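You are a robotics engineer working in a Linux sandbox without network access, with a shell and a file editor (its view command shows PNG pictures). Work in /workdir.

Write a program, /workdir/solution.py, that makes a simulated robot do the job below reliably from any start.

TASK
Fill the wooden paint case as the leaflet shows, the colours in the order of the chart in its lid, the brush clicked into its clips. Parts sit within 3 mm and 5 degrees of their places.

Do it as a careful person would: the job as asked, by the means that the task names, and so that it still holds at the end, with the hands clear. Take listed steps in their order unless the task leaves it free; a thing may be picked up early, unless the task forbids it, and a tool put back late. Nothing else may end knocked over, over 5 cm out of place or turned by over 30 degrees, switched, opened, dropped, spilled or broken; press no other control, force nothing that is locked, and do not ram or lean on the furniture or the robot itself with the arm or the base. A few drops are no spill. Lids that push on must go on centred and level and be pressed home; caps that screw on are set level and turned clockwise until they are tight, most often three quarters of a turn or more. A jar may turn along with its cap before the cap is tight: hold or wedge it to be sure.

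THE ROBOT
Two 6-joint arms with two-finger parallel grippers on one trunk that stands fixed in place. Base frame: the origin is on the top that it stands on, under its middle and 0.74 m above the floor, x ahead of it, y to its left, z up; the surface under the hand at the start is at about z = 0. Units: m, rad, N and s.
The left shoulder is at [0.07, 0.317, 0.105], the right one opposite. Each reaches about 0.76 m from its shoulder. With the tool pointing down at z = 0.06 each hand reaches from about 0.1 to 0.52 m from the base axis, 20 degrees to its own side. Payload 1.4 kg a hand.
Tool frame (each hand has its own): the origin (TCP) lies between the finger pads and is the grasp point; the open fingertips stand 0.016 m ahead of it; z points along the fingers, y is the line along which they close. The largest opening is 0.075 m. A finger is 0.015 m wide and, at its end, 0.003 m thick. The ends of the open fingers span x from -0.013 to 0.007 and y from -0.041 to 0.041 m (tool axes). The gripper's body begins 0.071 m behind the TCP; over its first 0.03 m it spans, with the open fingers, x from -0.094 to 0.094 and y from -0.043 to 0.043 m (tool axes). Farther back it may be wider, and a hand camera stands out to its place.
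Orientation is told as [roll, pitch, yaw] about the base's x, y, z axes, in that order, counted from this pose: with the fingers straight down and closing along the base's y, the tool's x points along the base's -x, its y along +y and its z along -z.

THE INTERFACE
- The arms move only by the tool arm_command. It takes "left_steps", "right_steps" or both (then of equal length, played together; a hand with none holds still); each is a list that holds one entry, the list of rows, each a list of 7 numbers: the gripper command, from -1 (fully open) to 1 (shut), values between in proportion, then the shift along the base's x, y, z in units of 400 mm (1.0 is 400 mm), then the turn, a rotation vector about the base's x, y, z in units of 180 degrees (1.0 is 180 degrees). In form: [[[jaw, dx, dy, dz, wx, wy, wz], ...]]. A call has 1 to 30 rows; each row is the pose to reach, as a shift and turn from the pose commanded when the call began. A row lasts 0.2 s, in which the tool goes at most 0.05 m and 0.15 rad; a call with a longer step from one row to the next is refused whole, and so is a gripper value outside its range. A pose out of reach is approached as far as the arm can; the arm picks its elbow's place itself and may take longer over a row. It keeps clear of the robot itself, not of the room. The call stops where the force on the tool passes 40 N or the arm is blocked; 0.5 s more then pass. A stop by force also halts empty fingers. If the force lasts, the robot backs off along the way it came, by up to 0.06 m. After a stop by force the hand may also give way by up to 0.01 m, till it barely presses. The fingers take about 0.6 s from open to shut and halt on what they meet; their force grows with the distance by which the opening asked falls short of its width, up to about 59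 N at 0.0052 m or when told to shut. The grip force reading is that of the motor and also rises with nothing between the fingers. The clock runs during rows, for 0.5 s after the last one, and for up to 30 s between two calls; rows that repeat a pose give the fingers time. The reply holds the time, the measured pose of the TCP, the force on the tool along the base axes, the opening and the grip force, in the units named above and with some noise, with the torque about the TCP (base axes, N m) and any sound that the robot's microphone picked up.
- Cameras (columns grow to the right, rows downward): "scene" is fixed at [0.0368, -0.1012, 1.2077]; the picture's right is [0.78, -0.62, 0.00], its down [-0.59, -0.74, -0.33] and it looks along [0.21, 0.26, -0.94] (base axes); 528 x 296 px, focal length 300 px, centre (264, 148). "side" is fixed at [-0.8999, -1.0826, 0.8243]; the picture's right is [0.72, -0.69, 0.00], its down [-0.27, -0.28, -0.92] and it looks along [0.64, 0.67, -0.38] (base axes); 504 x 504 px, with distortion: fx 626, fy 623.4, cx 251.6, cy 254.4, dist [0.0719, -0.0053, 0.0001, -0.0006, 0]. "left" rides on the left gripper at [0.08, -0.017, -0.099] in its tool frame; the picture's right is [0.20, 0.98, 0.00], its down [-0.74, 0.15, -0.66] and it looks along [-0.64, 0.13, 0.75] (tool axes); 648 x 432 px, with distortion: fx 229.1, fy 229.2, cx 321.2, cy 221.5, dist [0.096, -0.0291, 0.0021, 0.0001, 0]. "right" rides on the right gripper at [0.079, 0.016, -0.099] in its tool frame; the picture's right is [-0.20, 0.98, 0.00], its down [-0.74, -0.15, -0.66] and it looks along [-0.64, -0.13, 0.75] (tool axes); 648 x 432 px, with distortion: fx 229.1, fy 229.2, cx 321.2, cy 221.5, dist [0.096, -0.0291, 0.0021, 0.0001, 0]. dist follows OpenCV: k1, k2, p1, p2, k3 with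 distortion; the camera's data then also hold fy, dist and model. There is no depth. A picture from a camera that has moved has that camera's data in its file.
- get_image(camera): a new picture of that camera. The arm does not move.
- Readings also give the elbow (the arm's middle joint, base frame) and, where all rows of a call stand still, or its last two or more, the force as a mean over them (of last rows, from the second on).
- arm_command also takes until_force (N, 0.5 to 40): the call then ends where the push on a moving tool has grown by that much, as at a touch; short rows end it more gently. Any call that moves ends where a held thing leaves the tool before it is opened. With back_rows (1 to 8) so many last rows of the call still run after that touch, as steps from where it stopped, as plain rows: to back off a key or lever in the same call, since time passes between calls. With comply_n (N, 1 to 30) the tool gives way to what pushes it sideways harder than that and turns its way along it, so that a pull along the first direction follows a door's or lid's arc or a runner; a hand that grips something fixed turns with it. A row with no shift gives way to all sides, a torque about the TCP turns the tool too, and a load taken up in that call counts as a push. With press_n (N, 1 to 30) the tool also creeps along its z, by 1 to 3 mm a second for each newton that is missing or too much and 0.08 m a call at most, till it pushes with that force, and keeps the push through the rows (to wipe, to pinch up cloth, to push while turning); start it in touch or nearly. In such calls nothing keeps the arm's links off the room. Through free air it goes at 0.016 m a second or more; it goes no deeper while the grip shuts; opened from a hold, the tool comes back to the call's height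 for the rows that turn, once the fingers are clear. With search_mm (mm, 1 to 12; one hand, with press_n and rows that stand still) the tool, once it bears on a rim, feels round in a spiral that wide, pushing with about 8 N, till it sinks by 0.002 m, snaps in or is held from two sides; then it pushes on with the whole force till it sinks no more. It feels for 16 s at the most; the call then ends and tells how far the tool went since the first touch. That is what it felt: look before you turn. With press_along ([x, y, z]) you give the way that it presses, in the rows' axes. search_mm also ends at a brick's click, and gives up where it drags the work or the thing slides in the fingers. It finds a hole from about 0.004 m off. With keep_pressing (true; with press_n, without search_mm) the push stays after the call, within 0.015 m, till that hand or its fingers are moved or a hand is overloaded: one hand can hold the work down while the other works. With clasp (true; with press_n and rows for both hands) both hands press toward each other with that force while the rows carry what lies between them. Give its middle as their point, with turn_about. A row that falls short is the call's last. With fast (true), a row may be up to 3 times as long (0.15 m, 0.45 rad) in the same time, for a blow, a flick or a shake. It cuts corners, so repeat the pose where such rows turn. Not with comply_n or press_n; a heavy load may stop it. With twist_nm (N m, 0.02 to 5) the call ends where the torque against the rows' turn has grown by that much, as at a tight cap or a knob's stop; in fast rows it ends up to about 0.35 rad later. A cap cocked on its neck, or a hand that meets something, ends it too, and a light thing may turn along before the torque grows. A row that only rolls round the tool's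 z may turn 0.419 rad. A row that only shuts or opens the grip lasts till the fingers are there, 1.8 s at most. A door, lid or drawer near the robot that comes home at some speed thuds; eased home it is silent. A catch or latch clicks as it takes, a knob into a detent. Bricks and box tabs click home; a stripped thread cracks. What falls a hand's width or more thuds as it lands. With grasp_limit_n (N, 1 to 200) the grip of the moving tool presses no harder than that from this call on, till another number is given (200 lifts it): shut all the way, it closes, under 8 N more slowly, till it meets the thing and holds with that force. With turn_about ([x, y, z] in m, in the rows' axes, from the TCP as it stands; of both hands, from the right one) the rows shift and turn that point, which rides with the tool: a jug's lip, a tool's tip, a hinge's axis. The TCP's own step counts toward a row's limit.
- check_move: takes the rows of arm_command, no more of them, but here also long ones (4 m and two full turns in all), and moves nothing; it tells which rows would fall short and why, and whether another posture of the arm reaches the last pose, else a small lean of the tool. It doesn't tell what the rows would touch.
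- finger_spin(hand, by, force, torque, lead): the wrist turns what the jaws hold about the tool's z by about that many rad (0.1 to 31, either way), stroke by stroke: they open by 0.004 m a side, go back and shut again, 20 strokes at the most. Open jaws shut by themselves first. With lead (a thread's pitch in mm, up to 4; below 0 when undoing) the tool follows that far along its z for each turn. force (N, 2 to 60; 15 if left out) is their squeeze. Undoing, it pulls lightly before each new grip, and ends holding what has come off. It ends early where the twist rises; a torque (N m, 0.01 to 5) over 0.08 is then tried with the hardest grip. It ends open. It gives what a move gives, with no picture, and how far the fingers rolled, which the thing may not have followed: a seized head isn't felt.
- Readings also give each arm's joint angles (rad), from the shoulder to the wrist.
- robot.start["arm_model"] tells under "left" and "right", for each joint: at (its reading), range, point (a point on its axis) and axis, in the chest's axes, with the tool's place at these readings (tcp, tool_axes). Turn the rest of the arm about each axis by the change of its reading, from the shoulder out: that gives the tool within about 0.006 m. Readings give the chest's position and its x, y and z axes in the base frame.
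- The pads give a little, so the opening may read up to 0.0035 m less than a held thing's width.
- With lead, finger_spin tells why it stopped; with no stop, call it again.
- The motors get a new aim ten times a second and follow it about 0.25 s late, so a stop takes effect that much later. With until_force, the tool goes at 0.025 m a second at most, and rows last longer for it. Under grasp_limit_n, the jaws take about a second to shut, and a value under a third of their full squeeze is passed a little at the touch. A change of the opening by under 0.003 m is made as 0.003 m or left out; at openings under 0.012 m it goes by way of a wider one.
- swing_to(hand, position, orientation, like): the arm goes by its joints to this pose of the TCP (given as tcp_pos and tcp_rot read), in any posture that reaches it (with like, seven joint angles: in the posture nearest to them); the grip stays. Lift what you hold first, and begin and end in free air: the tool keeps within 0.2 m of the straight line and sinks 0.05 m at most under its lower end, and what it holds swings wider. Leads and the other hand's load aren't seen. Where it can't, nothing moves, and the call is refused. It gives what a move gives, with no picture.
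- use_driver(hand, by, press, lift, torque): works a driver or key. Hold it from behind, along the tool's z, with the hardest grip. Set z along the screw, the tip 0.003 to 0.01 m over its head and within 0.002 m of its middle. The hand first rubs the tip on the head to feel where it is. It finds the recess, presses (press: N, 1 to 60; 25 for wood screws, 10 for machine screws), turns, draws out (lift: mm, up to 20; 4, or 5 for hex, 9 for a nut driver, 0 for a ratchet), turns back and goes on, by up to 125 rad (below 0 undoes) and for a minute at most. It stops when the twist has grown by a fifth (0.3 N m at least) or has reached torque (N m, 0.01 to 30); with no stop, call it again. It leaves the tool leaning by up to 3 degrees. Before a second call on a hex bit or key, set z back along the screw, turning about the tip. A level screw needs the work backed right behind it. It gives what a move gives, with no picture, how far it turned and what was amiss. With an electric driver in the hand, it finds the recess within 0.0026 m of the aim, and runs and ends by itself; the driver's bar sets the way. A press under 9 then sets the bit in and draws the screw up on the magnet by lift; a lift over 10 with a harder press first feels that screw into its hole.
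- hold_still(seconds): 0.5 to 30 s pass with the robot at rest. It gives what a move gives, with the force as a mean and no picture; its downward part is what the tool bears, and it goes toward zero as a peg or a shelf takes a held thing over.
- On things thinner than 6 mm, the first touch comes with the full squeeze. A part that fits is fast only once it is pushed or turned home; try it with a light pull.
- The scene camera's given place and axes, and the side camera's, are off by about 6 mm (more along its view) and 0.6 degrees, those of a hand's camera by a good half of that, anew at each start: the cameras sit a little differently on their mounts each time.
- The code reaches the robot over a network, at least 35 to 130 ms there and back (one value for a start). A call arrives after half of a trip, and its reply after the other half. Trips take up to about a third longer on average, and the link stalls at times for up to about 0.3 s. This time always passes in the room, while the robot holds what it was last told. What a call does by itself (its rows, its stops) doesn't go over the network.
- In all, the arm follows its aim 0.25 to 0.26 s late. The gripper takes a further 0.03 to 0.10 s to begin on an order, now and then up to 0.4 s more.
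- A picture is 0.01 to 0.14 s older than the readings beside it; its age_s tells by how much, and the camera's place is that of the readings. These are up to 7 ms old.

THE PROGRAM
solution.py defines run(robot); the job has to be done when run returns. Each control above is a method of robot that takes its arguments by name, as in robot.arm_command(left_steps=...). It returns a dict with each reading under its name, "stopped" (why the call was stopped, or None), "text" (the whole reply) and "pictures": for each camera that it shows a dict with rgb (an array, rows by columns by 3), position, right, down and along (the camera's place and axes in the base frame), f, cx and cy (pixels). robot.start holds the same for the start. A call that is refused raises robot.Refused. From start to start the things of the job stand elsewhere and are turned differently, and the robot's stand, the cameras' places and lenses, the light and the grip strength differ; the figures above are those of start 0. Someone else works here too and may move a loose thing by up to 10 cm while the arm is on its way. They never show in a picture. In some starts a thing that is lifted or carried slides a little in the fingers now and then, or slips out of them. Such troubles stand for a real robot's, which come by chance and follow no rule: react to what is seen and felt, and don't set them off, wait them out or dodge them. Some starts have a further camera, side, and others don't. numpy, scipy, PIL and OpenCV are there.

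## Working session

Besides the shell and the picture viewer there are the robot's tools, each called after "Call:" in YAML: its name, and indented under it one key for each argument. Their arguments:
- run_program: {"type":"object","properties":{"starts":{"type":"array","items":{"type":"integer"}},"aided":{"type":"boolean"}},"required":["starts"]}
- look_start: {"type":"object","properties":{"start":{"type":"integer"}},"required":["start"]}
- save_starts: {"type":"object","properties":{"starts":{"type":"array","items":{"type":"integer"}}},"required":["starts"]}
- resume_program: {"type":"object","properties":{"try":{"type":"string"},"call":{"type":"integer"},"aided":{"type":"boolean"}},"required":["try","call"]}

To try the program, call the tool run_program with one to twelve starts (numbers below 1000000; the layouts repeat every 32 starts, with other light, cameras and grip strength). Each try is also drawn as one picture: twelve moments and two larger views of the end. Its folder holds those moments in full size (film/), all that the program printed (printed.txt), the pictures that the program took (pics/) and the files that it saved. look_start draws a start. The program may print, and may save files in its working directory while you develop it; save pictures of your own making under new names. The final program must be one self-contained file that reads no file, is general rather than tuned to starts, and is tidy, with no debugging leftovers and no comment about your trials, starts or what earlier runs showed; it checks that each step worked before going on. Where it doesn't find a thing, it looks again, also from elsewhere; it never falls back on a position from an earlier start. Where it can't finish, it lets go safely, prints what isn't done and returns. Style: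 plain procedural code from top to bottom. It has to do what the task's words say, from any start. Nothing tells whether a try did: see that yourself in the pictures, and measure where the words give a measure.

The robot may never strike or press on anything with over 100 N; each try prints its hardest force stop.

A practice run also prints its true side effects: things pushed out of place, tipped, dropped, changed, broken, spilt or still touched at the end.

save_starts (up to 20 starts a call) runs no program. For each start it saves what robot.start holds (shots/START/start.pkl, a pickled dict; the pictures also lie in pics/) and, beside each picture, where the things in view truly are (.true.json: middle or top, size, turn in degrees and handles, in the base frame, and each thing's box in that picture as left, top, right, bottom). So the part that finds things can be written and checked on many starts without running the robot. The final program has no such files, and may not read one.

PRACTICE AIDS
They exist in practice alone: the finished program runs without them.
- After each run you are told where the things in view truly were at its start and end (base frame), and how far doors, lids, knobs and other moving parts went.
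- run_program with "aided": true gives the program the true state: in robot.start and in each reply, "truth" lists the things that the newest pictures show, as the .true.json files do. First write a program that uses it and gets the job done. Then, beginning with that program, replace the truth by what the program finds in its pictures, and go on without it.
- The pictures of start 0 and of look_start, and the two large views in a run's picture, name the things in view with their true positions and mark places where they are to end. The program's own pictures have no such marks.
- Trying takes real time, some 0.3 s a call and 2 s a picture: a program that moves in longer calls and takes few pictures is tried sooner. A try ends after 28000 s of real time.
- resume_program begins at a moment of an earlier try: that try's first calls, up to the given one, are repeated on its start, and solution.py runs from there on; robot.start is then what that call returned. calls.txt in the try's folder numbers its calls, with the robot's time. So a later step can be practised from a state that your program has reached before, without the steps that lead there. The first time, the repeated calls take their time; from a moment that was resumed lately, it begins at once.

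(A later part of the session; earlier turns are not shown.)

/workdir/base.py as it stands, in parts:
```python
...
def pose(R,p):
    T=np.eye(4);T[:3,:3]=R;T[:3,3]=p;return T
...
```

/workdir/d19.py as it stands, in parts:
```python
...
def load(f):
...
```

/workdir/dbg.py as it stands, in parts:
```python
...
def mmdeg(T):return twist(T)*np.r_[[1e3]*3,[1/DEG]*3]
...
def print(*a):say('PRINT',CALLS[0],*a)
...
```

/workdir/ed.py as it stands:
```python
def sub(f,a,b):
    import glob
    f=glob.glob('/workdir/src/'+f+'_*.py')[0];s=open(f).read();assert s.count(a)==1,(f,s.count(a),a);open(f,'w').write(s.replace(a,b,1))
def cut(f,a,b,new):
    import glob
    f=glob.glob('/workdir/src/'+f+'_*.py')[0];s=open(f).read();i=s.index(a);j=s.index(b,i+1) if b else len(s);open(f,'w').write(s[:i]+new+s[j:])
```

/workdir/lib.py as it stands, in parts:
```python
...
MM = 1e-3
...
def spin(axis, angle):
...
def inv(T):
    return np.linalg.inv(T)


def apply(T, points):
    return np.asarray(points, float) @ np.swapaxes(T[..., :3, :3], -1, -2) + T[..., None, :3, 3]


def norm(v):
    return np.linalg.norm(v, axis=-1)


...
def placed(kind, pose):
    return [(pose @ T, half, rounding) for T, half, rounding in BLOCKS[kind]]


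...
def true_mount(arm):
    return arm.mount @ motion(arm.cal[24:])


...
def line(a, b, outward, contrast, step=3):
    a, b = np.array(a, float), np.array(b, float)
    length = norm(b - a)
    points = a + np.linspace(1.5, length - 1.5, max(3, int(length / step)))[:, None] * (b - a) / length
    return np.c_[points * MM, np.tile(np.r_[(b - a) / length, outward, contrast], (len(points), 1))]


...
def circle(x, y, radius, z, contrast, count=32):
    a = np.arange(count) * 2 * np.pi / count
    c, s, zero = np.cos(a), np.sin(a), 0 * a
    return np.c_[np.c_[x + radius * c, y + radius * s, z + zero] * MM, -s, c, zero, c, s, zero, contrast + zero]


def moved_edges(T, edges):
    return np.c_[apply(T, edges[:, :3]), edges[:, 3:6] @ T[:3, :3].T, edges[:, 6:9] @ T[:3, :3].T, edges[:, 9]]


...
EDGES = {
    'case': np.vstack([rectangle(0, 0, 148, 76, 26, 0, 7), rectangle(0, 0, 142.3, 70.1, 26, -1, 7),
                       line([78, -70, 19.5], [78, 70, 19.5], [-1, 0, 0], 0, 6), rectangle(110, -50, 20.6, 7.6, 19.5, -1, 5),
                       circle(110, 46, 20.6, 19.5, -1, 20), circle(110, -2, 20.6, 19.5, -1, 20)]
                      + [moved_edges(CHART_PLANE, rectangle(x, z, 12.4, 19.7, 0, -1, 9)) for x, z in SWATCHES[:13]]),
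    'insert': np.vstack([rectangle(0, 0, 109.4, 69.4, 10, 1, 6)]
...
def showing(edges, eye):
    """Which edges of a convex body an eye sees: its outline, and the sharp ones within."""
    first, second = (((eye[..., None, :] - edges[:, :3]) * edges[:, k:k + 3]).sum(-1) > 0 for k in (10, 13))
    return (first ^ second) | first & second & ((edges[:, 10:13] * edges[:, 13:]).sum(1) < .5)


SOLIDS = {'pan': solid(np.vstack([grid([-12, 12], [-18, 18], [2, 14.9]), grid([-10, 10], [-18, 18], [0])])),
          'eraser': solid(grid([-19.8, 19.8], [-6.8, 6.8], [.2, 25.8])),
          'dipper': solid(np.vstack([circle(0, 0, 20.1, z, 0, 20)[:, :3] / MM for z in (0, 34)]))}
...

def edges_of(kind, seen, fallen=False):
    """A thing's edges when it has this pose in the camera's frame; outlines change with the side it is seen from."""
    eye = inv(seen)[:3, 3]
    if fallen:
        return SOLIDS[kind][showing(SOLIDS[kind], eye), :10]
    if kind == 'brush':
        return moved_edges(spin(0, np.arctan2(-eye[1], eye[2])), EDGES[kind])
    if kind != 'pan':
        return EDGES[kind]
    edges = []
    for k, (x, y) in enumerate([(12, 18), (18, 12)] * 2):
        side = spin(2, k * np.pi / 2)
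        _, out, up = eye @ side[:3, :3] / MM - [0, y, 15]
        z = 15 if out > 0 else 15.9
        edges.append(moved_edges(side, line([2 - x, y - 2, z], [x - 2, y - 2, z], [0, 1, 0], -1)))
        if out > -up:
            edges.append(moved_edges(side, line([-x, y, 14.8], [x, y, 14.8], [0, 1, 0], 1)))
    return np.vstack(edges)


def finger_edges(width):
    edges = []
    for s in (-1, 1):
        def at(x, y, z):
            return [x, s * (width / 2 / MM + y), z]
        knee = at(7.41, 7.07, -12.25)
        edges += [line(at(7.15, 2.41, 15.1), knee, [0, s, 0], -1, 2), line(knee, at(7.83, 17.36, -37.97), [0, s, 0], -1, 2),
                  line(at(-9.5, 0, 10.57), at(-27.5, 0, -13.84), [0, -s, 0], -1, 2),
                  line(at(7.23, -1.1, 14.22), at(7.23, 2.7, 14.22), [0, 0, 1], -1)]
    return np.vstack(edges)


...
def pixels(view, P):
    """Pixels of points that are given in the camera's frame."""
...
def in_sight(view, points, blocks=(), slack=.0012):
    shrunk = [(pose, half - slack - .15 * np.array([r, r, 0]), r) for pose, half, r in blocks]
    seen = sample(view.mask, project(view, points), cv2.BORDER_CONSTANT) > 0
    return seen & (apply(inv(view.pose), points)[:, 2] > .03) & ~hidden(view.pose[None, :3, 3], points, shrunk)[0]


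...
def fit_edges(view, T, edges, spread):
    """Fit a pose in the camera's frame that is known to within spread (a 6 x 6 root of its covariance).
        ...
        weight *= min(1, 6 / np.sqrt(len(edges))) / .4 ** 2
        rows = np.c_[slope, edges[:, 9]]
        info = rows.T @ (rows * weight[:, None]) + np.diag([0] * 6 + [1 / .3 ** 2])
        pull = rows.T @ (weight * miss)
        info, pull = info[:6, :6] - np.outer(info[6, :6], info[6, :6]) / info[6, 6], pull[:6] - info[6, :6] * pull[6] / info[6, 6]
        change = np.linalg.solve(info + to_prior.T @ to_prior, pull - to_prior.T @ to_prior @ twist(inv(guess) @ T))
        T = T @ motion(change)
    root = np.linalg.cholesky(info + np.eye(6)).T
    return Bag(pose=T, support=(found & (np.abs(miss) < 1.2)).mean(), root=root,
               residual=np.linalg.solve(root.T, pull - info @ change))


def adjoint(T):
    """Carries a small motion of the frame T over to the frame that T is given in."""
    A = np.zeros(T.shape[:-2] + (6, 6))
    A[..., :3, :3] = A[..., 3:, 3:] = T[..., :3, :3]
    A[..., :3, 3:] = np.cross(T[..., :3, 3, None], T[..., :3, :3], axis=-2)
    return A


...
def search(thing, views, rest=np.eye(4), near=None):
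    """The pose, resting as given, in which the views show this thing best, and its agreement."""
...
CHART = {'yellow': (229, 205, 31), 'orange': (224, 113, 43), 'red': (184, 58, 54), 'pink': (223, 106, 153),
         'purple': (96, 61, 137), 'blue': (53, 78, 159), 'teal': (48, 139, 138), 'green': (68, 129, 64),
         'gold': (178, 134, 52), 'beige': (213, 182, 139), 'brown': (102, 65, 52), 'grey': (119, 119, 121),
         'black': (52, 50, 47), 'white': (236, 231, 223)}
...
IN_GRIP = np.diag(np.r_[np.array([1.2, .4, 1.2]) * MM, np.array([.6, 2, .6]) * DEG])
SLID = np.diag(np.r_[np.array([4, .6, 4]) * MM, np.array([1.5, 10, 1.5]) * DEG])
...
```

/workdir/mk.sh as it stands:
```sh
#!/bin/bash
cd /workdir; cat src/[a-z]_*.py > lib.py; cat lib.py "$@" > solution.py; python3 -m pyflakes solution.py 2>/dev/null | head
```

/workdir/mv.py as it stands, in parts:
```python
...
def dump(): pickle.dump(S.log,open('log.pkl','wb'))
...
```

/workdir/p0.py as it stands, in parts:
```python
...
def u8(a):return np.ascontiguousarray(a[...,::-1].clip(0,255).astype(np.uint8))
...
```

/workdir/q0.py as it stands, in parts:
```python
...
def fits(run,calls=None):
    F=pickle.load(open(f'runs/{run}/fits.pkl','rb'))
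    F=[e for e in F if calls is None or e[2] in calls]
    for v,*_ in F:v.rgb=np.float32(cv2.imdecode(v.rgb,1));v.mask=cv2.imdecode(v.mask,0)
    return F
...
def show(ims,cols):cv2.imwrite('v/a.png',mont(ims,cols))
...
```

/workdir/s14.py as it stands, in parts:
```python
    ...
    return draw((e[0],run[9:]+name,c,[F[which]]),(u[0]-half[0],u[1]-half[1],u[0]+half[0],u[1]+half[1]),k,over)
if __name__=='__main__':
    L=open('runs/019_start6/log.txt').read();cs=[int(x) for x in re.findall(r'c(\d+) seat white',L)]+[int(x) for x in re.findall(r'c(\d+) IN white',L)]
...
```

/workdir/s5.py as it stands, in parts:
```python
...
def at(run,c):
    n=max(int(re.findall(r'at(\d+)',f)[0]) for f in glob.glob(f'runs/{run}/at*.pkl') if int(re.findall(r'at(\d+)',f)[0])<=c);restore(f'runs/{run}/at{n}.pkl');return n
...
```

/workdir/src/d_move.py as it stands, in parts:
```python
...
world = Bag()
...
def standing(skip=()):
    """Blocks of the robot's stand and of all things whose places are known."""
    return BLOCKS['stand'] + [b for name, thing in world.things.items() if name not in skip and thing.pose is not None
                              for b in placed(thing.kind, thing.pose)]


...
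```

View /workdir/v/a.png

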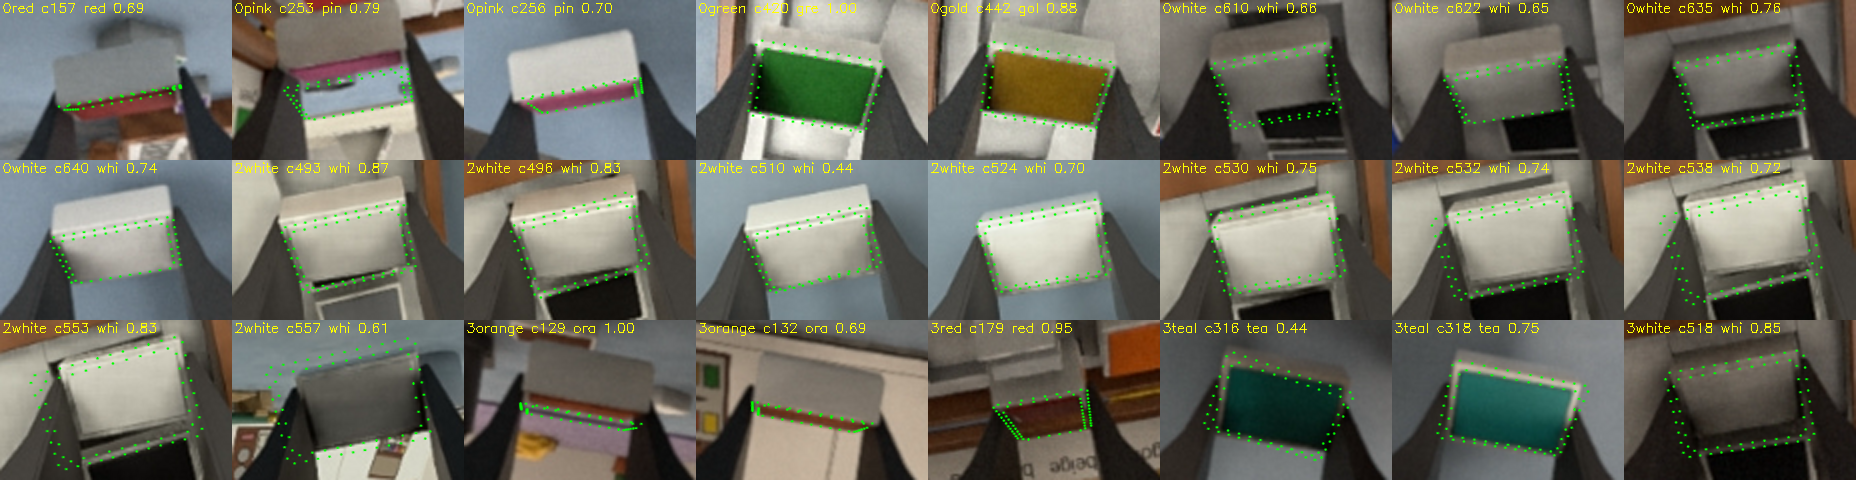

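```bash
cd /workdir && cat src/g_find.py | sed -n 1,226p; cat ed.py
```

```text
# ---------------------------------------------------------------- finding things by their colours

def probes(points, *labels):
    """Points of a thing (mm) with the colours that they may show."""
    return np.array(points, float) * MM, np.isin(np.arange(7), labels)


def outline(half_x, half_y, z, count=4):
    along = np.linspace(-1, 1, count)
    return np.vstack([grid(along * half_x, [-half_y, half_y], [z]), grid([-half_x, half_x], along[1:-1] * half_y, [z])])


def on_lid(x, y, z):
    return apply(LID, grid(x, y, z) * MM) / MM


def on_sheet(y, z):
    return apply(SHEET, grid([0], y, z) * MM) / MM


ROUND = circle(0, 0, 1, 0, 0, 12)[:, :3] / MM
PROBES = {
    'case': [probes(np.vstack([outline(143, 72, 24, 5), outline(100, 30, 10, 3)]), WOOD, PINK),
             probes(on_lid([-140, -50, 50, 140], [12], [146]), WOOD, PINK),
             probes(np.vstack([grid([-120, -40, 40, 120], [-88], [12]), grid([-160, 160], [-50, 0, 50], [12])]), TABLE)],
    'leaflet': [probes(on_sheet(np.linspace(-202, 202, 6), [10, 30]), PALE), probes(on_sheet([-202, 202], [80, 160, 240]), PALE),
                probes(on_sheet([-135, -100, -65, 80, 120], [70]), WOOD, PINK, OTHER),
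                probes(grid([-7, -25], np.linspace(-200, 200, 5), [0]), TABLE),
                probes(grid([5, 20], [218, 235], [6]), TABLE), probes(grid([5, 20], [-218, -235], [6]), TABLE)],
    'insert': [probes(np.vstack([outline(106, 66, 10, 5), outline(70, 12, 10, 3)]), PALE),
               probes(np.vstack([outline(116, 76, 6, 5), outline(130, 90, 6)]), TABLE, WOOD)],
    'eraser': [probes(np.vstack([outline(18, 5, 25), outline(18, 5, 12, 2)]), PINK),
               probes(np.vstack([outline(24, 12, 27), outline(26, 14, 10, 2)]), TABLE, PALE, WOOD, OTHER)],
    'dipper': [probes(np.vstack([ROUND * 17.5, ROUND[::3] * 8]) + [0, 0, 34], PALE, OTHER),
               probes(ROUND * 23 + [0, 0, 34], TABLE, WOOD)],
    'brush': [probes(grid([-50, -30, -10, 10, 30], [0], [0]), GREEN), probes(grid(np.linspace(-78, 37, 12), [0], [0]), GREEN, OTHER),
              probes(grid([45, 55, 65, 75], [0], [0]), WOOD, PINK),
              probes(np.vstack([grid([-75, -55, 55, 75], [-7, 7], [0]), grid([-91, 91], [0], [0])]), TABLE, PALE)],
}


def agreement(kind, views, poses):
    """For each pose and each group of probes, how well the views bear it out (0.5 where unseen)."""
    points = apply(poses, np.vstack([p for p, _ in PROBES[kind]]))
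    allowed = np.vstack([np.tile(a, (len(p), 1)) for p, a in PROBES[kind]])
    votes, count = np.zeros((2,) + points.shape[:2])
    centres = poses[:, :3, 3] + [0, 0, .015]
    for view in views:
        ray = view.pose[:3, 3] - centres
        weight = np.minimum(1, (.3 / norm(ray)) ** 2) * np.clip(ray[:, 2] / norm(ray) / .3 - 1, 0, 1)
        use = np.flatnonzero((weight > .05) & ~hidden(view.pose[None, :3, 3], centres, tall_blocks(kind))[0])
        P = apply(inv(view.pose), points[use])
        uv = np.clip(pixels(view, P) + .5, 0, np.array(view.labels.shape[::-1]) - 1).astype(int)
        labels = view.labels[uv[..., 1], uv[..., 0]] * (P[..., 2] > .03)
        votes[use] += weight[use, None] * allowed[np.arange(len(allowed)), labels]
        count[use] += weight[use, None] * (labels > 0)
    share = (votes + .02) / (count + .04)
    ends = np.cumsum([len(p) for p, _ in PROBES[kind]])
    return np.stack([group.mean(1) for group in np.split(share, ends[:-1], 1)], 1)


def vacant(poses, name):
    """Whether these poses lie on the table and off all other things."""
    balls = np.c_[poses[:, :2, 3], np.full(len(poses), .008), np.full(len(poses), .005)][:, None]
    clear = (distances(balls, standing([name])[len(BLOCKS['stand']):]) > 0) & (distances(balls, BLOCKS['stand']) > -.012)
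    on_table = (poses[:, :2, 3] @ WALL_NORMALS < world.table_reach - .06 * (name == 'leaflet')).all(1)
    return clear & on_table & (poses[:, 0, 3] > -.1)


def search(thing, views, rest=np.eye(4), near=None):
    """The pose, resting as given, in which the views show this thing best, and its agreement."""
    points, allowed = PROBES[thing.kind][0]
    points = apply(rest, points)
    seeds = []
    for view in views:
        spots = np.argwhere(allowed[view.labels[::2, ::2]])[:, ::-1] * 2.
        if len(spots):
            ground, steep = on_level(view, spots[RANDOM.integers(len(spots), size=min(2000, 3 * len(spots)))], points[:, 2].mean())
            seeds += list(ground[steep > .4])
    seeds = np.reshape(seeds, (-1, 3))
    yaws = RANDOM.uniform(-np.pi, np.pi, len(seeds)) / (3 if thing.kind == 'leaflet' else 1)
    anchor = points[RANDOM.integers(len(points), size=len(seeds))]
    poses = flat(seeds[:, 0], seeds[:, 1], yaws) @ shift(-anchor[:, 0], -anchor[:, 1], 0)
    if near is not None:
        poses = poses[norm(poses[:, :2, 3] - near[:2, 3]) < .16]
    poses = RANDOM.permutation(poses[vacant(poses, thing.name)])[:4000] if len(poses) else poses
    if not len(poses):
        return None, 0
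    scores = agreement(thing.kind, views, poses @ rest).mean(1)
    size = np.ptp(points[:, :2], axis=0).max()
    for step, keep in enumerate((40, 30, 20, 10, 6, 4, 3, 2, 1)):
        poses = poses[np.argsort(-scores)[:keep]]
        jolt = RANDOM.normal(size=(3, len(poses), 20 + 6 * step)) * .65 ** step
        jolt[:, :, 0] = 0
        tries = poses[:, None] @ flat(.12 * size * jolt[0], .12 * size * jolt[1], .3 * jolt[2])
        scores = agreement(thing.kind, views, tries.reshape(-1, 4, 4) @ rest).mean(1) * vacant(tries.reshape(-1, 4, 4), thing.name)
        scores = scores.reshape(tries.shape[:2])
        poses, scores = tries[np.arange(len(poses)), scores.argmax(1)], scores.max(1)
    return poses[0] @ rest, scores[0]


# The colours of the chart, in its order, as they look where the table looks like TABLE_COLOUR.
CHART = {'yellow': (229, 205, 31), 'orange': (224, 113, 43), 'red': (184, 58, 54), 'pink': (223, 106, 153),
         'purple': (96, 61, 137), 'blue': (53, 78, 159), 'teal': (48, 139, 138), 'green': (68, 129, 64),
         'gold': (178, 134, 52), 'beige': (213, 182, 139), 'brown': (102, 65, 52), 'grey': (119, 119, 121),
         'black': (52, 50, 47), 'white': (236, 231, 223)}
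TABLE_COLOUR = np.array([128, 142, 156.])


def labels_at(view, points):
    uv = np.clip(project(view, points) + .5, 0, np.array(view.labels.shape[::-1]) - 1).astype(int)
    return view.labels[uv[..., 1], uv[..., 0]]


def colour_misfit(view, rgb, pose):
    """How far a colour is from each of the chart's, in the light that the table has round this pose.

    The cameras differ a little in gain and cast, and much in their black level.
    """
    warm, green, _ = view.table - tints(TABLE_COLOUR)
    cast = np.exp([warm / 2 - green, 0, -warm / 2 - green])
    ring = apply(level(pose), outline(24, 30, 0, 6) * MM)
    table = sample(view.rgb, project(view, ring))[labels_at(view, ring) == TABLE] / cast
    light = np.percentile(table.mean(1), 75) if len(table) > 4 else .85 * np.exp(view.table[2])
    chart = np.array(list(CHART.values())) / 140
    modes = np.stack([.04 * chart, .1 * (1 - chart), .012 * chart * [1, 0, -1]], 2)
    miss = rgb / cast / light - chart
    return np.sqrt((miss * np.linalg.solve(modes @ modes.swapaxes(1, 2) + np.eye(3) * .012 ** 2, miss[..., None])[..., 0]).sum(1))


def loose_pans(view):
    """Pans that stand on the table in this view, each with its pose and its colour."""
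    pans = []
    for patch in paint_patches(view):
        around = labels_at(view, apply(patch.pose, outline(22, 28, 12, 5) * MM))
        if (around == TABLE).sum() >= max(5, .45 * (around != UNSEEN).sum()):
            seen = inv(view.pose) @ patch.pose
            fit = fit_edges(view, seen, edges_of('pan', seen), spread_of(2, 4, 2, 6))
            misfit = colour_misfit(view, patch.colour, patch.pose)
            if fit.support > (.45 if misfit[-1] == misfit.min() else .68):
                pans.append(Bag(view=view, seen=fit.pose, support=fit.support, misfit=misfit))
    return pans



# ---------------------------------------------------------------- finding a part that has been dropped

FACES = np.array([np.eye(4), spin(1, np.pi)] + [spin(axis, angle) for axis in (0, 1) for angle in (np.pi / 2, -np.pi / 2)])


def trace_edges(view):
    """Note the picture's edge pixels and, for eight directions, how far each pixel is from an edge that runs that way."""
    smooth = cv2.GaussianBlur(np.sqrt(np.float32(view.rgb) + 10) * 2, (0, 0), .7)
    dx, dy = (cv2.Sobel(smooth, cv2.CV_32F, k, 1 - k) for k in (1, 0))
    channel = (dx ** 2 + dy ** 2).argmax(2)[..., None]
    dx, dy = (np.take_along_axis(d, channel, 2)[..., 0] for d in (dx, dy))
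    thin = (cv2.Canny(np.int16(16 * dx), np.int16(16 * dy), 40, 80, L2gradient=True) > 0) & (view.mask > 0)
    view.edge_pixels, angle = np.argwhere(thin)[:, ::-1] * 1., np.arctan2(dy, dx)
    view.to_edge = np.float16([cv2.distanceTransform(np.uint8(~thin | (np.abs(np.sin(angle - way)) < .92)), cv2.DIST_L2, 3).clip(0, 99)
                               for way in np.arange(8) * np.pi / 8])


def edge_agreement(thing, views, poses, tolerance, count=60):
    """For each pose of a small part, the share of its edges that the views show to within the tolerance."""
    edges = SOLIDS[thing.kind][np.linspace(0, len(SOLIDS[thing.kind]) - 1, count).astype(int)]
    middles = (poses @ BLOCKS[thing.kind][0][0])[:, :3, 3]
    blocks = standing([thing.name])
    found, total = np.full(len(poses), .03 * count), np.full(len(poses), .1 * count)
    for view in views:
        eye, seen = view.pose[:3, 3], inv(view.pose) @ poses
        P = apply(seen, edges[:, :3])
        uv = pixels(view, P)
        step = pixels(view, apply(seen, edges[:, :3] + 1e-4 * edges[:, 3:6])) - uv
        way = np.round(np.arctan2(step[..., 1], step[..., 0]) * 8 / np.pi).astype(int) % 8
        u, v = np.moveaxis(np.clip(uv + .5, 0, np.array(view.mask.shape[::-1]) - 1).astype(int), -1, 0)
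        weight = np.minimum(1, (.25 / norm(eye - middles)) ** 2) * ~hidden(eye[None], middles + [0, 0, .005], blocks)[0]
        weight = weight[:, None] * showing(edges, apply(inv(poses), [eye])[:, 0]) * view.mask[v, u] * (P[..., 2] > .03)
        found += (weight / (1 + (view.to_edge[way, v, u] * P[..., 2] / view.focal[0] / tolerance) ** 2)).sum(1)
        total += weight.sum(1)
    return found / total


def paint_shown(thing, views, pose):
    """Positive if the views show a pan's paint where it should be and not on its bottom, negative if the other way round."""
    votes = []
    for view, (z, side) in [(view, face) for view in views for face in ((.016, 1), (0, -1))]:
        point = apply(pose, [[0, 0, z]])
        ray = view.pose[:3, 3] - point[0]
        if side * ray @ pose[:3, 2] > .3 * norm(ray) and in_sight(view, point, standing([thing.name]))[0]:
            misfit = colour_misfit(view, sample(view.rgb, project(view, point))[0], pose) / 20
            votes.append(side * np.clip(misfit[-1] - misfit[list(CHART).index(thing.name)], -.3, .3))
    return np.sum(votes) / (len(votes) + .5)


def search_fallen(thing, views):
    """The pose, on any of its faces, in which the views show a part best near where it fell; and its agreement."""
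    blocks = [(pose, half + .004, rounding) for pose, half, rounding in standing([thing.name])]
    seeds = []
    for view in views:
        if not hasattr(view, 'to_edge'):
            trace_edges(view)
        points, steep = on_level(view, view.edge_pixels, .012)
        points = points[steep > .4]
        seeds += list(points[~hidden(view.pose[None, :3, 3], points, blocks)[0]])
    seeds = np.reshape(seeds, (-1, 3))
    seeds = seeds[vacant(shift(*seeds.T), thing.name)] if len(seeds) else seeds
    if not len(seeds):
        return None, 0
    chance = np.exp(-norm((seeds - thing.last[:3, 3])[:, :2]) / .05)
    seeds = seeds[RANDOM.choice(len(seeds), 1500, p=chance / chance.sum())] + RANDOM.normal(size=(1500, 3)) * .007
    best = []
    for rest in grounded(thing.kind, FACES):
        poses = flat(seeds[:, 0], seeds[:, 1], RANDOM.uniform(-np.pi, np.pi, len(seeds)))
        scores = edge_agreement(thing, views, poses @ rest, .004, 36)
        for step, keep in enumerate((24, 12, 8, 5, 3, 2, 1, 1)):
            poses = poses[np.argsort(-scores)[:keep]]
            jolt = RANDOM.normal(size=(3, len(poses), 24 + 4 * step)) * .68 ** step
            jolt[:, :, 0] = 0
            tries = (poses[:, None] @ flat(.004 * jolt[0], .004 * jolt[1], .25 * jolt[2])).reshape(-1, 4, 4)
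            scores = edge_agreement(thing, views, tries @ rest, .0012 + .002 * .6 ** step, 50 + 10 * step)
            scores = (scores * vacant(tries, thing.name)).reshape(len(poses), -1)
            poses, scores = tries.reshape(len(poses), -1, 4, 4)[np.arange(len(poses)), scores.argmax(1)], scores.max(1)
        paint = paint_shown(thing, views, poses[0] @ rest) if thing.kind == 'pan' else 0
        best.append((poses[0] @ rest, scores[0] + .3 * paint))
    return max(best, key=lambda entry: entry[1])
def sub(f,a,b):
    import glob
    f=glob.glob('/workdir/src/'+f+'_*.py')[0];s=open(f).read();assert s.count(a)==1,(f,s.count(a),a);open(f,'w').write(s.replace(a,b,1))
def cut(f,a,b,new):
    import glob
    f=glob.glob('/workdir/src/'+f+'_*.py')[0];s=open(f).read();i=s.index(a);j=s.index(b,i+1) if b else len(s);open(f,'w').write(s[:i]+new+s[j:])
```

```bash
cd /workdir && cat > u0.py <<'E'
from s5 import *
H=[];S=[]
for s in (0,1,2,3,5,6,7,9,13,19,4,22):
    run=f'019_start{s}';F=pickle.load(open(f'runs/{run}/fits.pkl','rb'));byc={e[2]:e for e in F};hold=None
    for l in open(f'runs/{run}/log.txt'):
        m=re.match(r"(\w+( dipper)?) call (\d+) \('(\w+)', ([\d.]+), 'w', (\d+), 'lean', (-?\d+)",l)
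        if m:
            at(run,int(m[3]));hold=Bag(run=s,name=m[1],w=int(m[6]),lean=int(m[7]),pics=[],blocks=standing([m[1]]),mount=true_mount(world.arms[m[4]=='right']),fallen='FALLEN' in l);H.append(hold)
        m=re.match(r" +c(\d+) load",l)
        if m and hold and int(m[1]) in byc:
            e=byc[int(m[1])]
            if e[3][0][0]==hold.name:hold.pics.append((e[2],e[0],e[3][:2]))
        m=re.match(r" +c(\d+) seat (\w+( dipper)?) (\w+)",l)
        if m:
            c=int(m[1]);es=[e for e in F if e[2]<=c and e[2]>c-12 and any(x[0]==m[2] for x in e[3])]
            if es:
                e=es[-1];t=re.search(r'TRUE \[(.*)\]',l);n=at(run,c)
                S.append(Bag(run=s,name=m[2],c=c,view=e[0],F=[x for x in e[3] if x[0]==m[2]][-2:],done=m[4],z=float(t[1].split()[2]) if t else None,blocks=standing([m[2]]),final=hold.name!=m[2]))
pickle.dump(([h for h in H if h.pics],S),open('holds.pkl','wb'));print(len(H),sum(len(h.pics) for h in H),len(S))
E
time python3 u0.py; ls -la holds.pkl; grep -n "def standing" -A12 src/d_move.py
```

```text
317 1198 721
-rw-r--r-- 1 agent agent 215213888 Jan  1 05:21 holds.pkl
65:def standing(skip=()):
66-    """Blocks of the robot's stand and of all things whose places are known."""
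67-    return BLOCKS['stand'] + [b for name, thing in world.things.items() if name not in skip and thing.pose is not None
68-                              for b in placed(thing.kind, thing.pose)]
69-
70-
71-def obstacles(arm, skip=()):
72-    """What an arm has to keep clear of while the other one is folded aside."""
73-    other = shift(.05, -.29 * arm.side, 0)
74-    walls = [block((0, 400), (-2000, 2000), (0, 2000), pose=spin(2, angle) @ shift(distance, 0, 0))
75-             for angle, distance in zip(WALL_ANGLES, world.table_reach)]
76-    return standing(skip) + walls + [block((-65, 65), (-65, 65), (0, 480), 65, other),
77-                                            block((-130, 130), (-130, 130), (200, 520), 130, other)]
real	0m5.603s
user	0m4.510s
sys	0m0.887s
```

```bash
cd /workdir && cat > e5.py <<'E'
from ed import *
cut('f','def edges_of(','def finger_edges','''def pan_edges(eye, white):
    """A pan is a slab of paint on a white body; seen from low down, the paint hides the rim behind it."""
    body = SOLIDS['pan'][showing(SOLIDS['pan'], eye), :10]
    edges = [body[body[:, 2] < 14 * MM]]
    for k, (x, y) in enumerate([(12, 18), (18, 12)] * 2):
        side = spin(2, k * np.pi / 2)
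        _, out, up = eye @ side[:3, :3] / MM - [0, y, 15]
        rim, z = up > (.3 * out if out > 0 else -out), 15 if out > 0 else 15.9
        if not white or not rim and out < 0:
            edges.append(moved_edges(side, line([2 - x, y - 2, z], [x - 2, y - 2, z], [0, 1, 0], -1 * (rim or out > 0))))
        if rim:
            edges.append(moved_edges(side, line([-x, y, 14.8], [x, y, 14.8], [0, 1, 0], out < 0 and not white)))
    return np.vstack(edges)


def edges_of(kind, seen, fallen=False, white=False):
    """A thing's edges when it has this pose in the camera's frame; outlines change with the side it is seen from."""
    eye = inv(seen)[:3, 3]
    if fallen:
        return SOLIDS[kind][showing(SOLIDS[kind], eye), :10]
    if kind == 'brush':
        return moved_edges(spin(0, np.arctan2(-eye[1], eye[2])), EDGES[kind])
    if kind != 'pan':
        return EDGES[kind]
    edges = pan_edges(eye, white)
    return edges[np.abs(edges[:, 3:6] @ eye) < .93 * norm(eye)]


''')
sub('f',"support=(found & (np.abs(miss) < 1.2)).mean(), root=root,\n               residual","support=(found & (np.abs(miss) < 1.2)).mean(), root=root,\n               clarity=np.mean(found * np.minimum(b / 20, 1) / (1 + (miss / .6) ** 4)), residual")
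E
cp -r src /workdir/src_019 && python3 e5.py && ./mk.sh && cat > u1.py <<'E'
from q0 import *
import sys
H,S=pickle.load(open('holds.pkl','rb'))
def dec(v):
    w=Bag(**vars(v));w.rgb=cv2.imdecode(v.rgb,1);w.mask=cv2.imdecode(v.mask,0);return w
def meas(v,name,seen,spread,blocks):
    E=edges_of('pan',seen,False,name=='white');P=v.pose@seen
    ok=in_sight(v,apply(P,E[:,:3]),blocks+placed('pan',P))
    if ok.sum()<16:return None
    f=fit_edges(v,seen,E[ok],spread);f.share=ok.mean();f.E=E[ok];return f
def pic(v,f,txt,k=2,half=(58,42),guess=None):
    u=np.int32(np.clip(pixels(v,apply(f.pose,[[0,0,.008]]))[0],half,np.array([648,432])-half));x0,y0=u-half
    im=u8(cv2.resize(np.float32(v.rgb[y0:y0+2*half[1],x0:x0+2*half[0]]),None,fx=k,fy=k,interpolation=cv2.INTER_CUBIC))
    for p in (pixels(v,apply(f.pose,f.E[:,:3]))-[x0,y0]+.5)*k-.5:cv2.circle(im,tuple(np.int32(p*16)),10,(0,255,0),-1,cv2.LINE_AA,4)
    cv2.putText(im,txt,(2,12),0,.42,(0,255,255),1);return im
def f1(x):return '['+' '.join('%.1f'%v for v in x)+']'
if __name__=='__main__':
    R=[]
    for h in H:
        if h.name not in CHART or h.fallen:continue
        g=h.pics[0][2][0][2];gt=h.mount@g
        for c,v,F in h.pics:
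            v=dec(v);t,l=(meas(v,h.name,g,adjoint(inv(gt))@s,h.blocks) for s in (IN_GRIP,SLID))
            if t:R.append(Bag(h=Bag(run=h.run,name=h.name,w=h.w,lean=h.lean),c=c,t=t,l=l,dt=mmdeg(h.mount@t.pose@inv(gt)),dl=mmdeg(h.mount@l.pose@inv(gt)),old=F[0][4],first=c==h.pics[0][0]))
    pickle.dump(R,open('R.pkl','wb'))
    for nm,sel in (('white',lambda r:r.h.name=='white'),('lean<-20',lambda r:r.h.name!='white' and r.h.lean<-20),('-20..10',lambda r:r.h.name!='white' and -20<=r.h.lean<=10),('>10',lambda r:r.h.name!='white' and r.h.lean>10)):
        X=[r for r in R if sel(r) and r.h.w in(24,36)];pc=lambda a:np.percentile(a,[2,10,50,90]).round(2).tolist()
        print(nm,len(X),'old',pc([r.old or 0 for r in X]),'sup',pc([r.t.support for r in X]),'clar',pc([r.t.clarity for r in X]),'gain',np.percentile([r.l.clarity-r.t.clarity for r in X],[50,90,98,100]).round(2).tolist())
        D=np.array([r.dt for r in X]);L=np.array([r.dl for r in X]);print('   tight',f1(np.median(D,0)),f1(D.std(0)),'loose',f1(np.median(L,0)),f1(L.std(0)))
E
time python3 u1.py
```

```text
white 121 old [0.3, 0.44, 0.6, 0.81] sup [0.63, 0.85, 0.95, 1.0] clar [0.47, 0.62, 0.79, 0.96] gain [0.01, 0.1, 0.19, 0.25]
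   tight [-0.3 -0.0 0.4 -0.0 -1.1 0.0] [1.0 0.2 1.3 0.2 1.8 0.2] loose [0.1 -0.0 0.0 0.1 -1.3 0.0] [3.2 0.3 4.4 0.5 7.4 0.4]
lean<-20 184 old [0.39, 0.66, 0.86, 1.0] sup [0.69, 0.76, 0.88, 1.0] clar [0.42, 0.55, 0.7, 0.85] gain [0.01, 0.08, 0.16, 0.28]
   tight [-1.0 0.1 -0.2 -0.0 0.9 -0.0] [1.1 0.3 1.1 0.2 2.2 0.3] loose [-1.2 0.1 0.0 -0.1 1.6 -0.1] [1.9 0.4 2.8 0.7 5.9 0.5]
-20..10 486 old [0.61, 0.72, 0.92, 1.0] sup [0.65, 0.75, 0.89, 1.0] clar [0.45, 0.55, 0.73, 0.91] gain [-0.0, 0.05, 0.15, 0.37]
   tight [-0.4 -0.0 0.2 0.0 -0.8 -0.0] [0.8 0.2 0.9 0.2 2.2 0.2] loose [-0.7 -0.0 -0.5 0.1 1.1 0.0] [1.5 0.3 1.9 0.6 5.4 0.4]
>10 60 old [0.66, 0.72, 0.84, 0.95] sup [0.67, 0.73, 0.9, 0.97] clar [0.54, 0.57, 0.73, 0.87] gain [0.01, 0.07, 0.1, 0.14]
   tight [0.2 -0.1 0.3 0.0 -1.6 -0.0] [0.7 0.1 0.6 0.2 1.9 0.3] loose [0.5 -0.2 0.5 0.1 -3.8 0.0] [1.2 0.2 1.3 0.7 4.9 0.5]
real	0m16.215s
user	0m16.500s
sys	0m0.223s
```

```bash
cd /workdir && cat > u2.py <<'E'
from u1 import *
R=pickle.load(open('R.pkl','rb'))
V={(h.run,c):v for h in H for c,v,F in h.pics}
X=sorted([r for r in R if r.h.w in (24,36)],key=lambda r:r.t.clarity-r.l.clarity)[:16]
ims=[]
for r in X:
    v=dec(V[r.h.run,r.c]);print(r.h.run,r.h.name,r.h.w,r.h.lean,r.c,'%.2f %.2f'%(r.t.clarity,r.l.clarity),f1(r.dt),f1(r.dl))
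    ims+=[pic(v,r.t,'%d %s c%d t %.2f'%(r.h.run,r.h.name[:4],r.c,r.t.clarity)),pic(v,r.l,'l %.2f'%r.l.clarity)]
show(ims,8)
E
python3 u2.py
```

```text
9 blue 36 0 364 0.51 0.88 [0.5 -0.5 -0.5 0.0 -0.6 0.2] [7.0 -0.3 -5.6 0.5 -32.0 0.3]
22 orange 36 -24 277 0.35 0.63 [0.6 0.3 0.7 -0.1 9.0 -0.0] [-2.4 0.2 5.7 -1.6 12.7 0.1]
7 brown 36 -24 396 0.67 0.94 [0.1 -0.1 -1.6 -0.1 -3.0 0.1] [2.5 0.1 -2.4 -0.8 -7.1 -0.2]
0 pink 36 -44 253 0.39 0.65 [-1.9 -0.1 -1.5 0.2 1.9 -0.3] [1.6 -0.2 -5.7 0.1 13.8 -1.0]
13 white 36 -16 800 0.41 0.66 [-1.1 0.0 1.5 -0.1 -2.7 -0.2] [5.5 -0.4 -5.3 0.5 31.1 -0.3]
13 white 36 -40 817 0.54 0.79 [-1.8 0.1 0.5 -0.1 0.2 -0.0] [4.5 0.0 6.5 -0.1 -3.9 0.1]
22 orange 36 -13 320 0.55 0.78 [0.5 -0.3 -1.8 0.0 -3.2 -0.0] [2.1 -0.4 -0.9 -0.3 -10.1 -0.2]
0 black 36 0 586 0.36 0.58 [-1.7 0.0 -1.2 0.0 4.5 -0.0] [0.3 0.1 -1.0 -0.0 -3.3 -0.1]
1 teal 36 0 242 0.66 0.88 [-1.0 0.0 3.6 0.1 0.7 -0.0] [0.9 0.2 4.8 0.2 -8.3 -0.1]
2 white 36 -16 608 0.63 0.83 [2.1 0.1 -2.1 -0.0 -2.2 0.1] [4.3 0.4 -9.8 0.2 9.2 0.3]
2 white 36 -16 615 0.61 0.79 [0.6 -0.1 -2.4 -0.1 0.9 0.0] [5.1 -1.7 -11.1 0.7 8.0 0.2]
13 white 36 -40 745 0.45 0.63 [-0.3 -1.1 -0.4 0.3 -0.2 -0.2] [-5.6 -0.2 -3.6 0.9 18.6 -1.5]
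0 green 36 4 411 0.70 0.88 [-1.8 -0.2 0.5 -0.0 -3.2 0.2] [0.6 -0.1 1.1 0.1 -12.2 0.2]
3 purple 36 -24 246 0.44 0.60 [-0.2 0.0 -0.7 -0.2 1.4 -0.0] [0.6 -0.4 -3.9 -0.4 5.7 -0.2]
5 white 24 0 458 0.71 0.87 [-0.2 0.1 1.5 0.2 -3.5 -0.0] [-2.2 0.1 5.3 0.7 -2.9 0.3]
13 white 36 -40 749 0.72 0.88 [-1.3 -0.0 1.7 -0.2 -1.1 0.0] [-6.5 -0.5 8.7 -0.3 14.4 -0.2]
```

View /workdir/v/a.png

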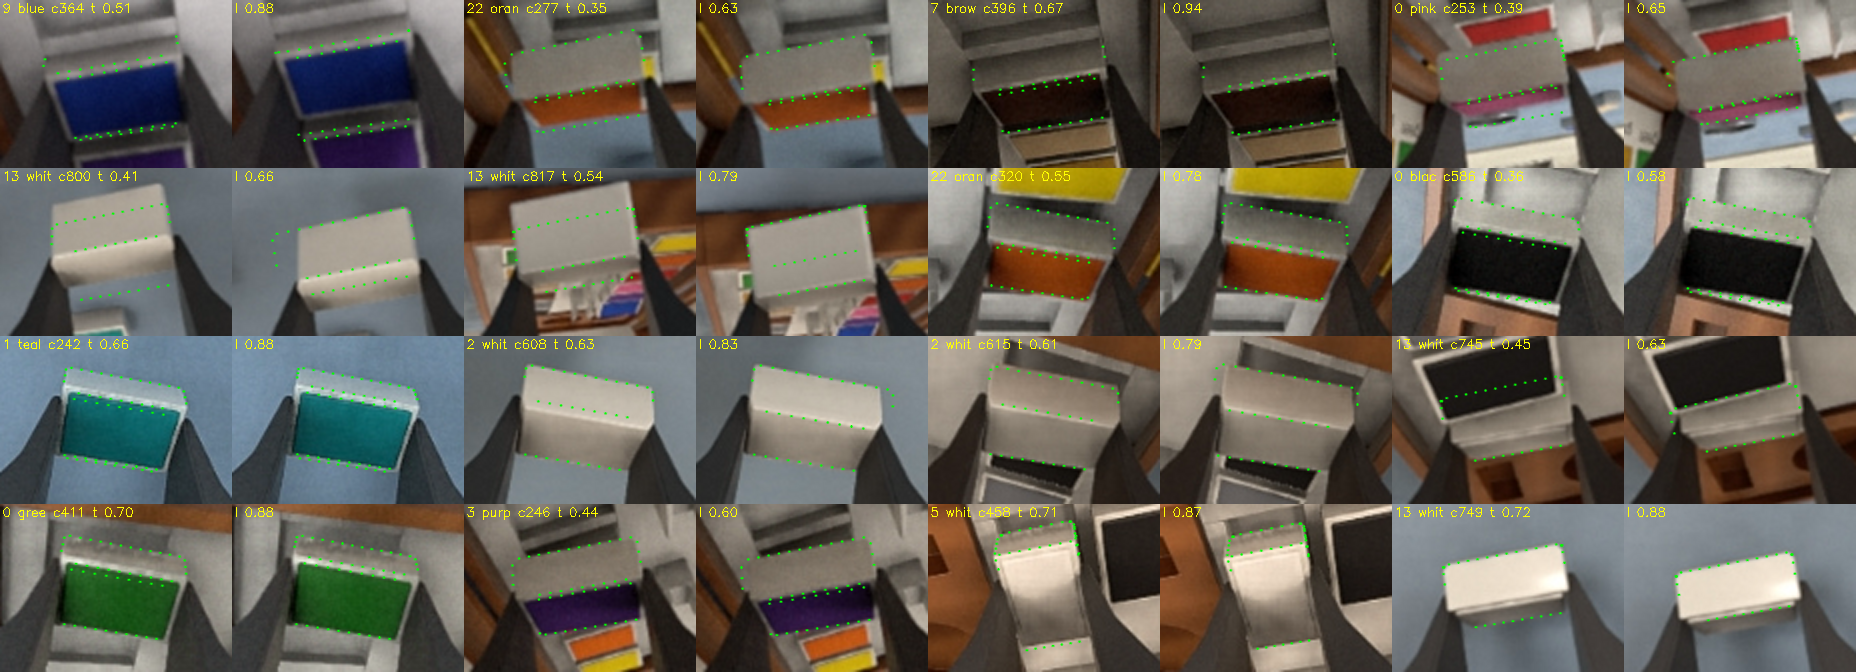

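```bash
cd /workdir && cat > u3.py <<'E'
from u1 import *
V={(h.run,c):v for h in H for c,v,F in h.pics}
ims=[]
for key in [(9,364),(1,242),(7,396),(5,458),(0,411),(2,608)]:
    v=dec(V[key]);x0,y0,x1,y1=255,55,385,165;k=4
    im=u8(cv2.resize(np.float32(v.rgb[y0:y1,x0:x1])*1.2,None,fx=k,fy=k,interpolation=cv2.INTER_CUBIC))
    m=cv2.resize(v.mask[y0:y1,x0:x1],None,fx=k,fy=k,interpolation=cv2.INTER_NEAREST)
    cv2.drawContours(im,cv2.findContours(m,cv2.RETR_LIST,cv2.CHAIN_APPROX_NONE)[0],-1,(0,0,255),1);ims.append(im)
show(ims,3)
E
python3 u3.py
```

```text
(no output)
```

View /workdir/v/a.png

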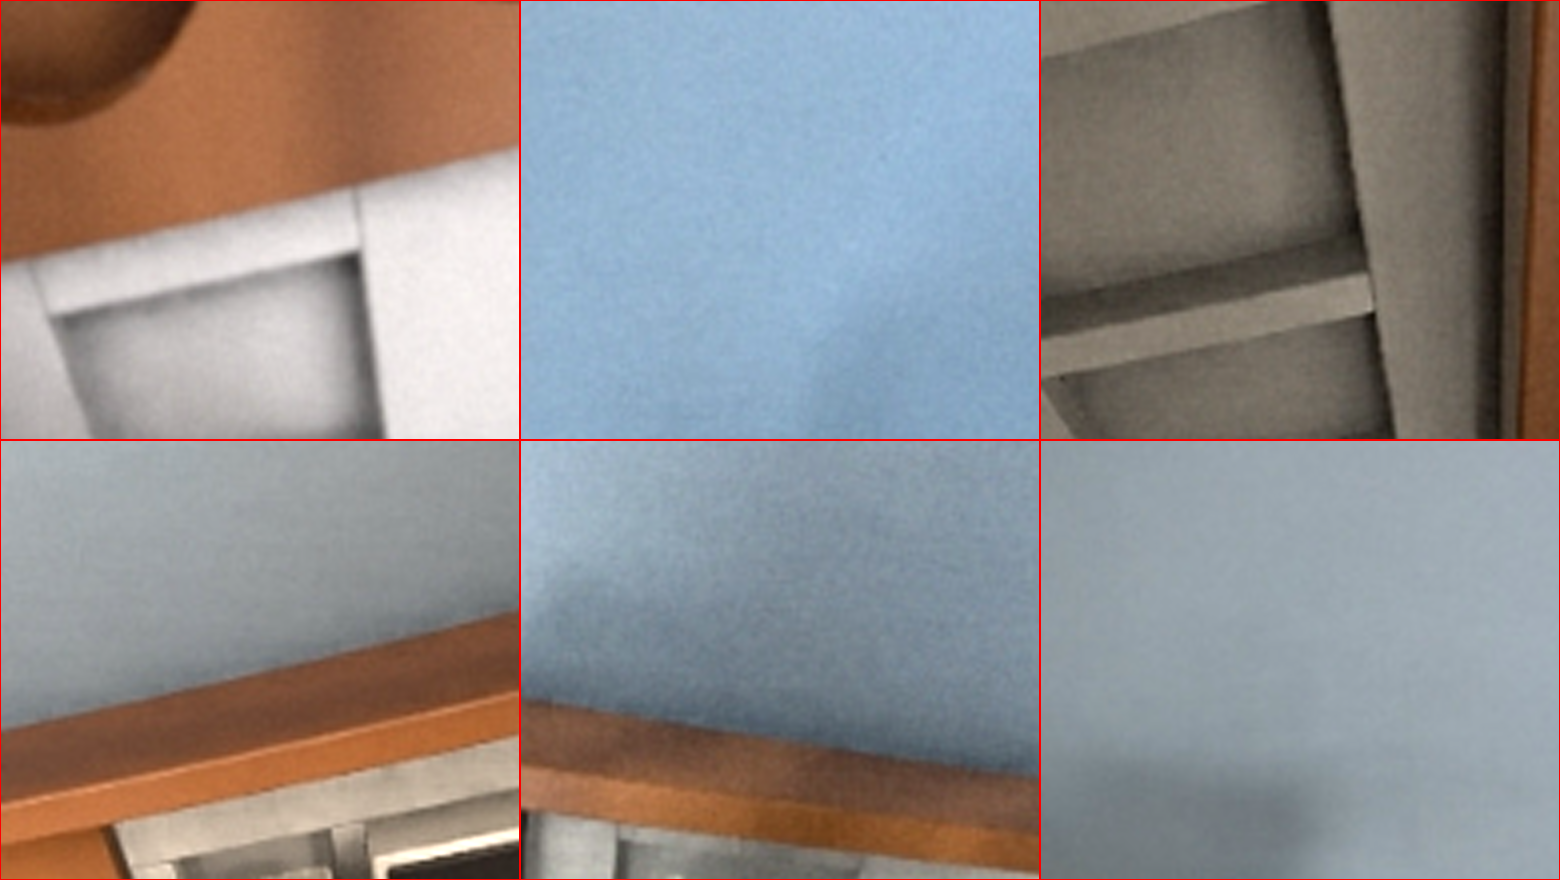

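```bash
cd /workdir && cat > u3.py <<'E'
from u1 import *
V={(h.run,c):(v,F) for h in H for c,v,F in h.pics}
ims=[]
for key in [(9,364),(1,242),(7,396),(5,458),(0,411),(2,608)]:
    v=dec(V[key][0]);u=np.int32(pixels(v,apply(V[key][1][0][2],[[0,0,.01]]))[0]);x0,y0,x1,y1=u[0]-55,u[1]-38,u[0]+55,u[1]+38;k=4
    im=u8(cv2.resize(np.float32(v.rgb[y0:y1,x0:x1])*1.2,None,fx=k,fy=k,interpolation=cv2.INTER_CUBIC))
    m=cv2.resize(v.mask[y0:y1,x0:x1],None,fx=k,fy=k,interpolation=cv2.INTER_NEAREST)
    cv2.drawContours(im,cv2.findContours(m,cv2.RETR_LIST,cv2.CHAIN_APPROX_NONE)[0],-1,(0,0,255),1);ims.append(im)
show(ims,3)
E
python3 u3.py
```

```text
(no output)
```

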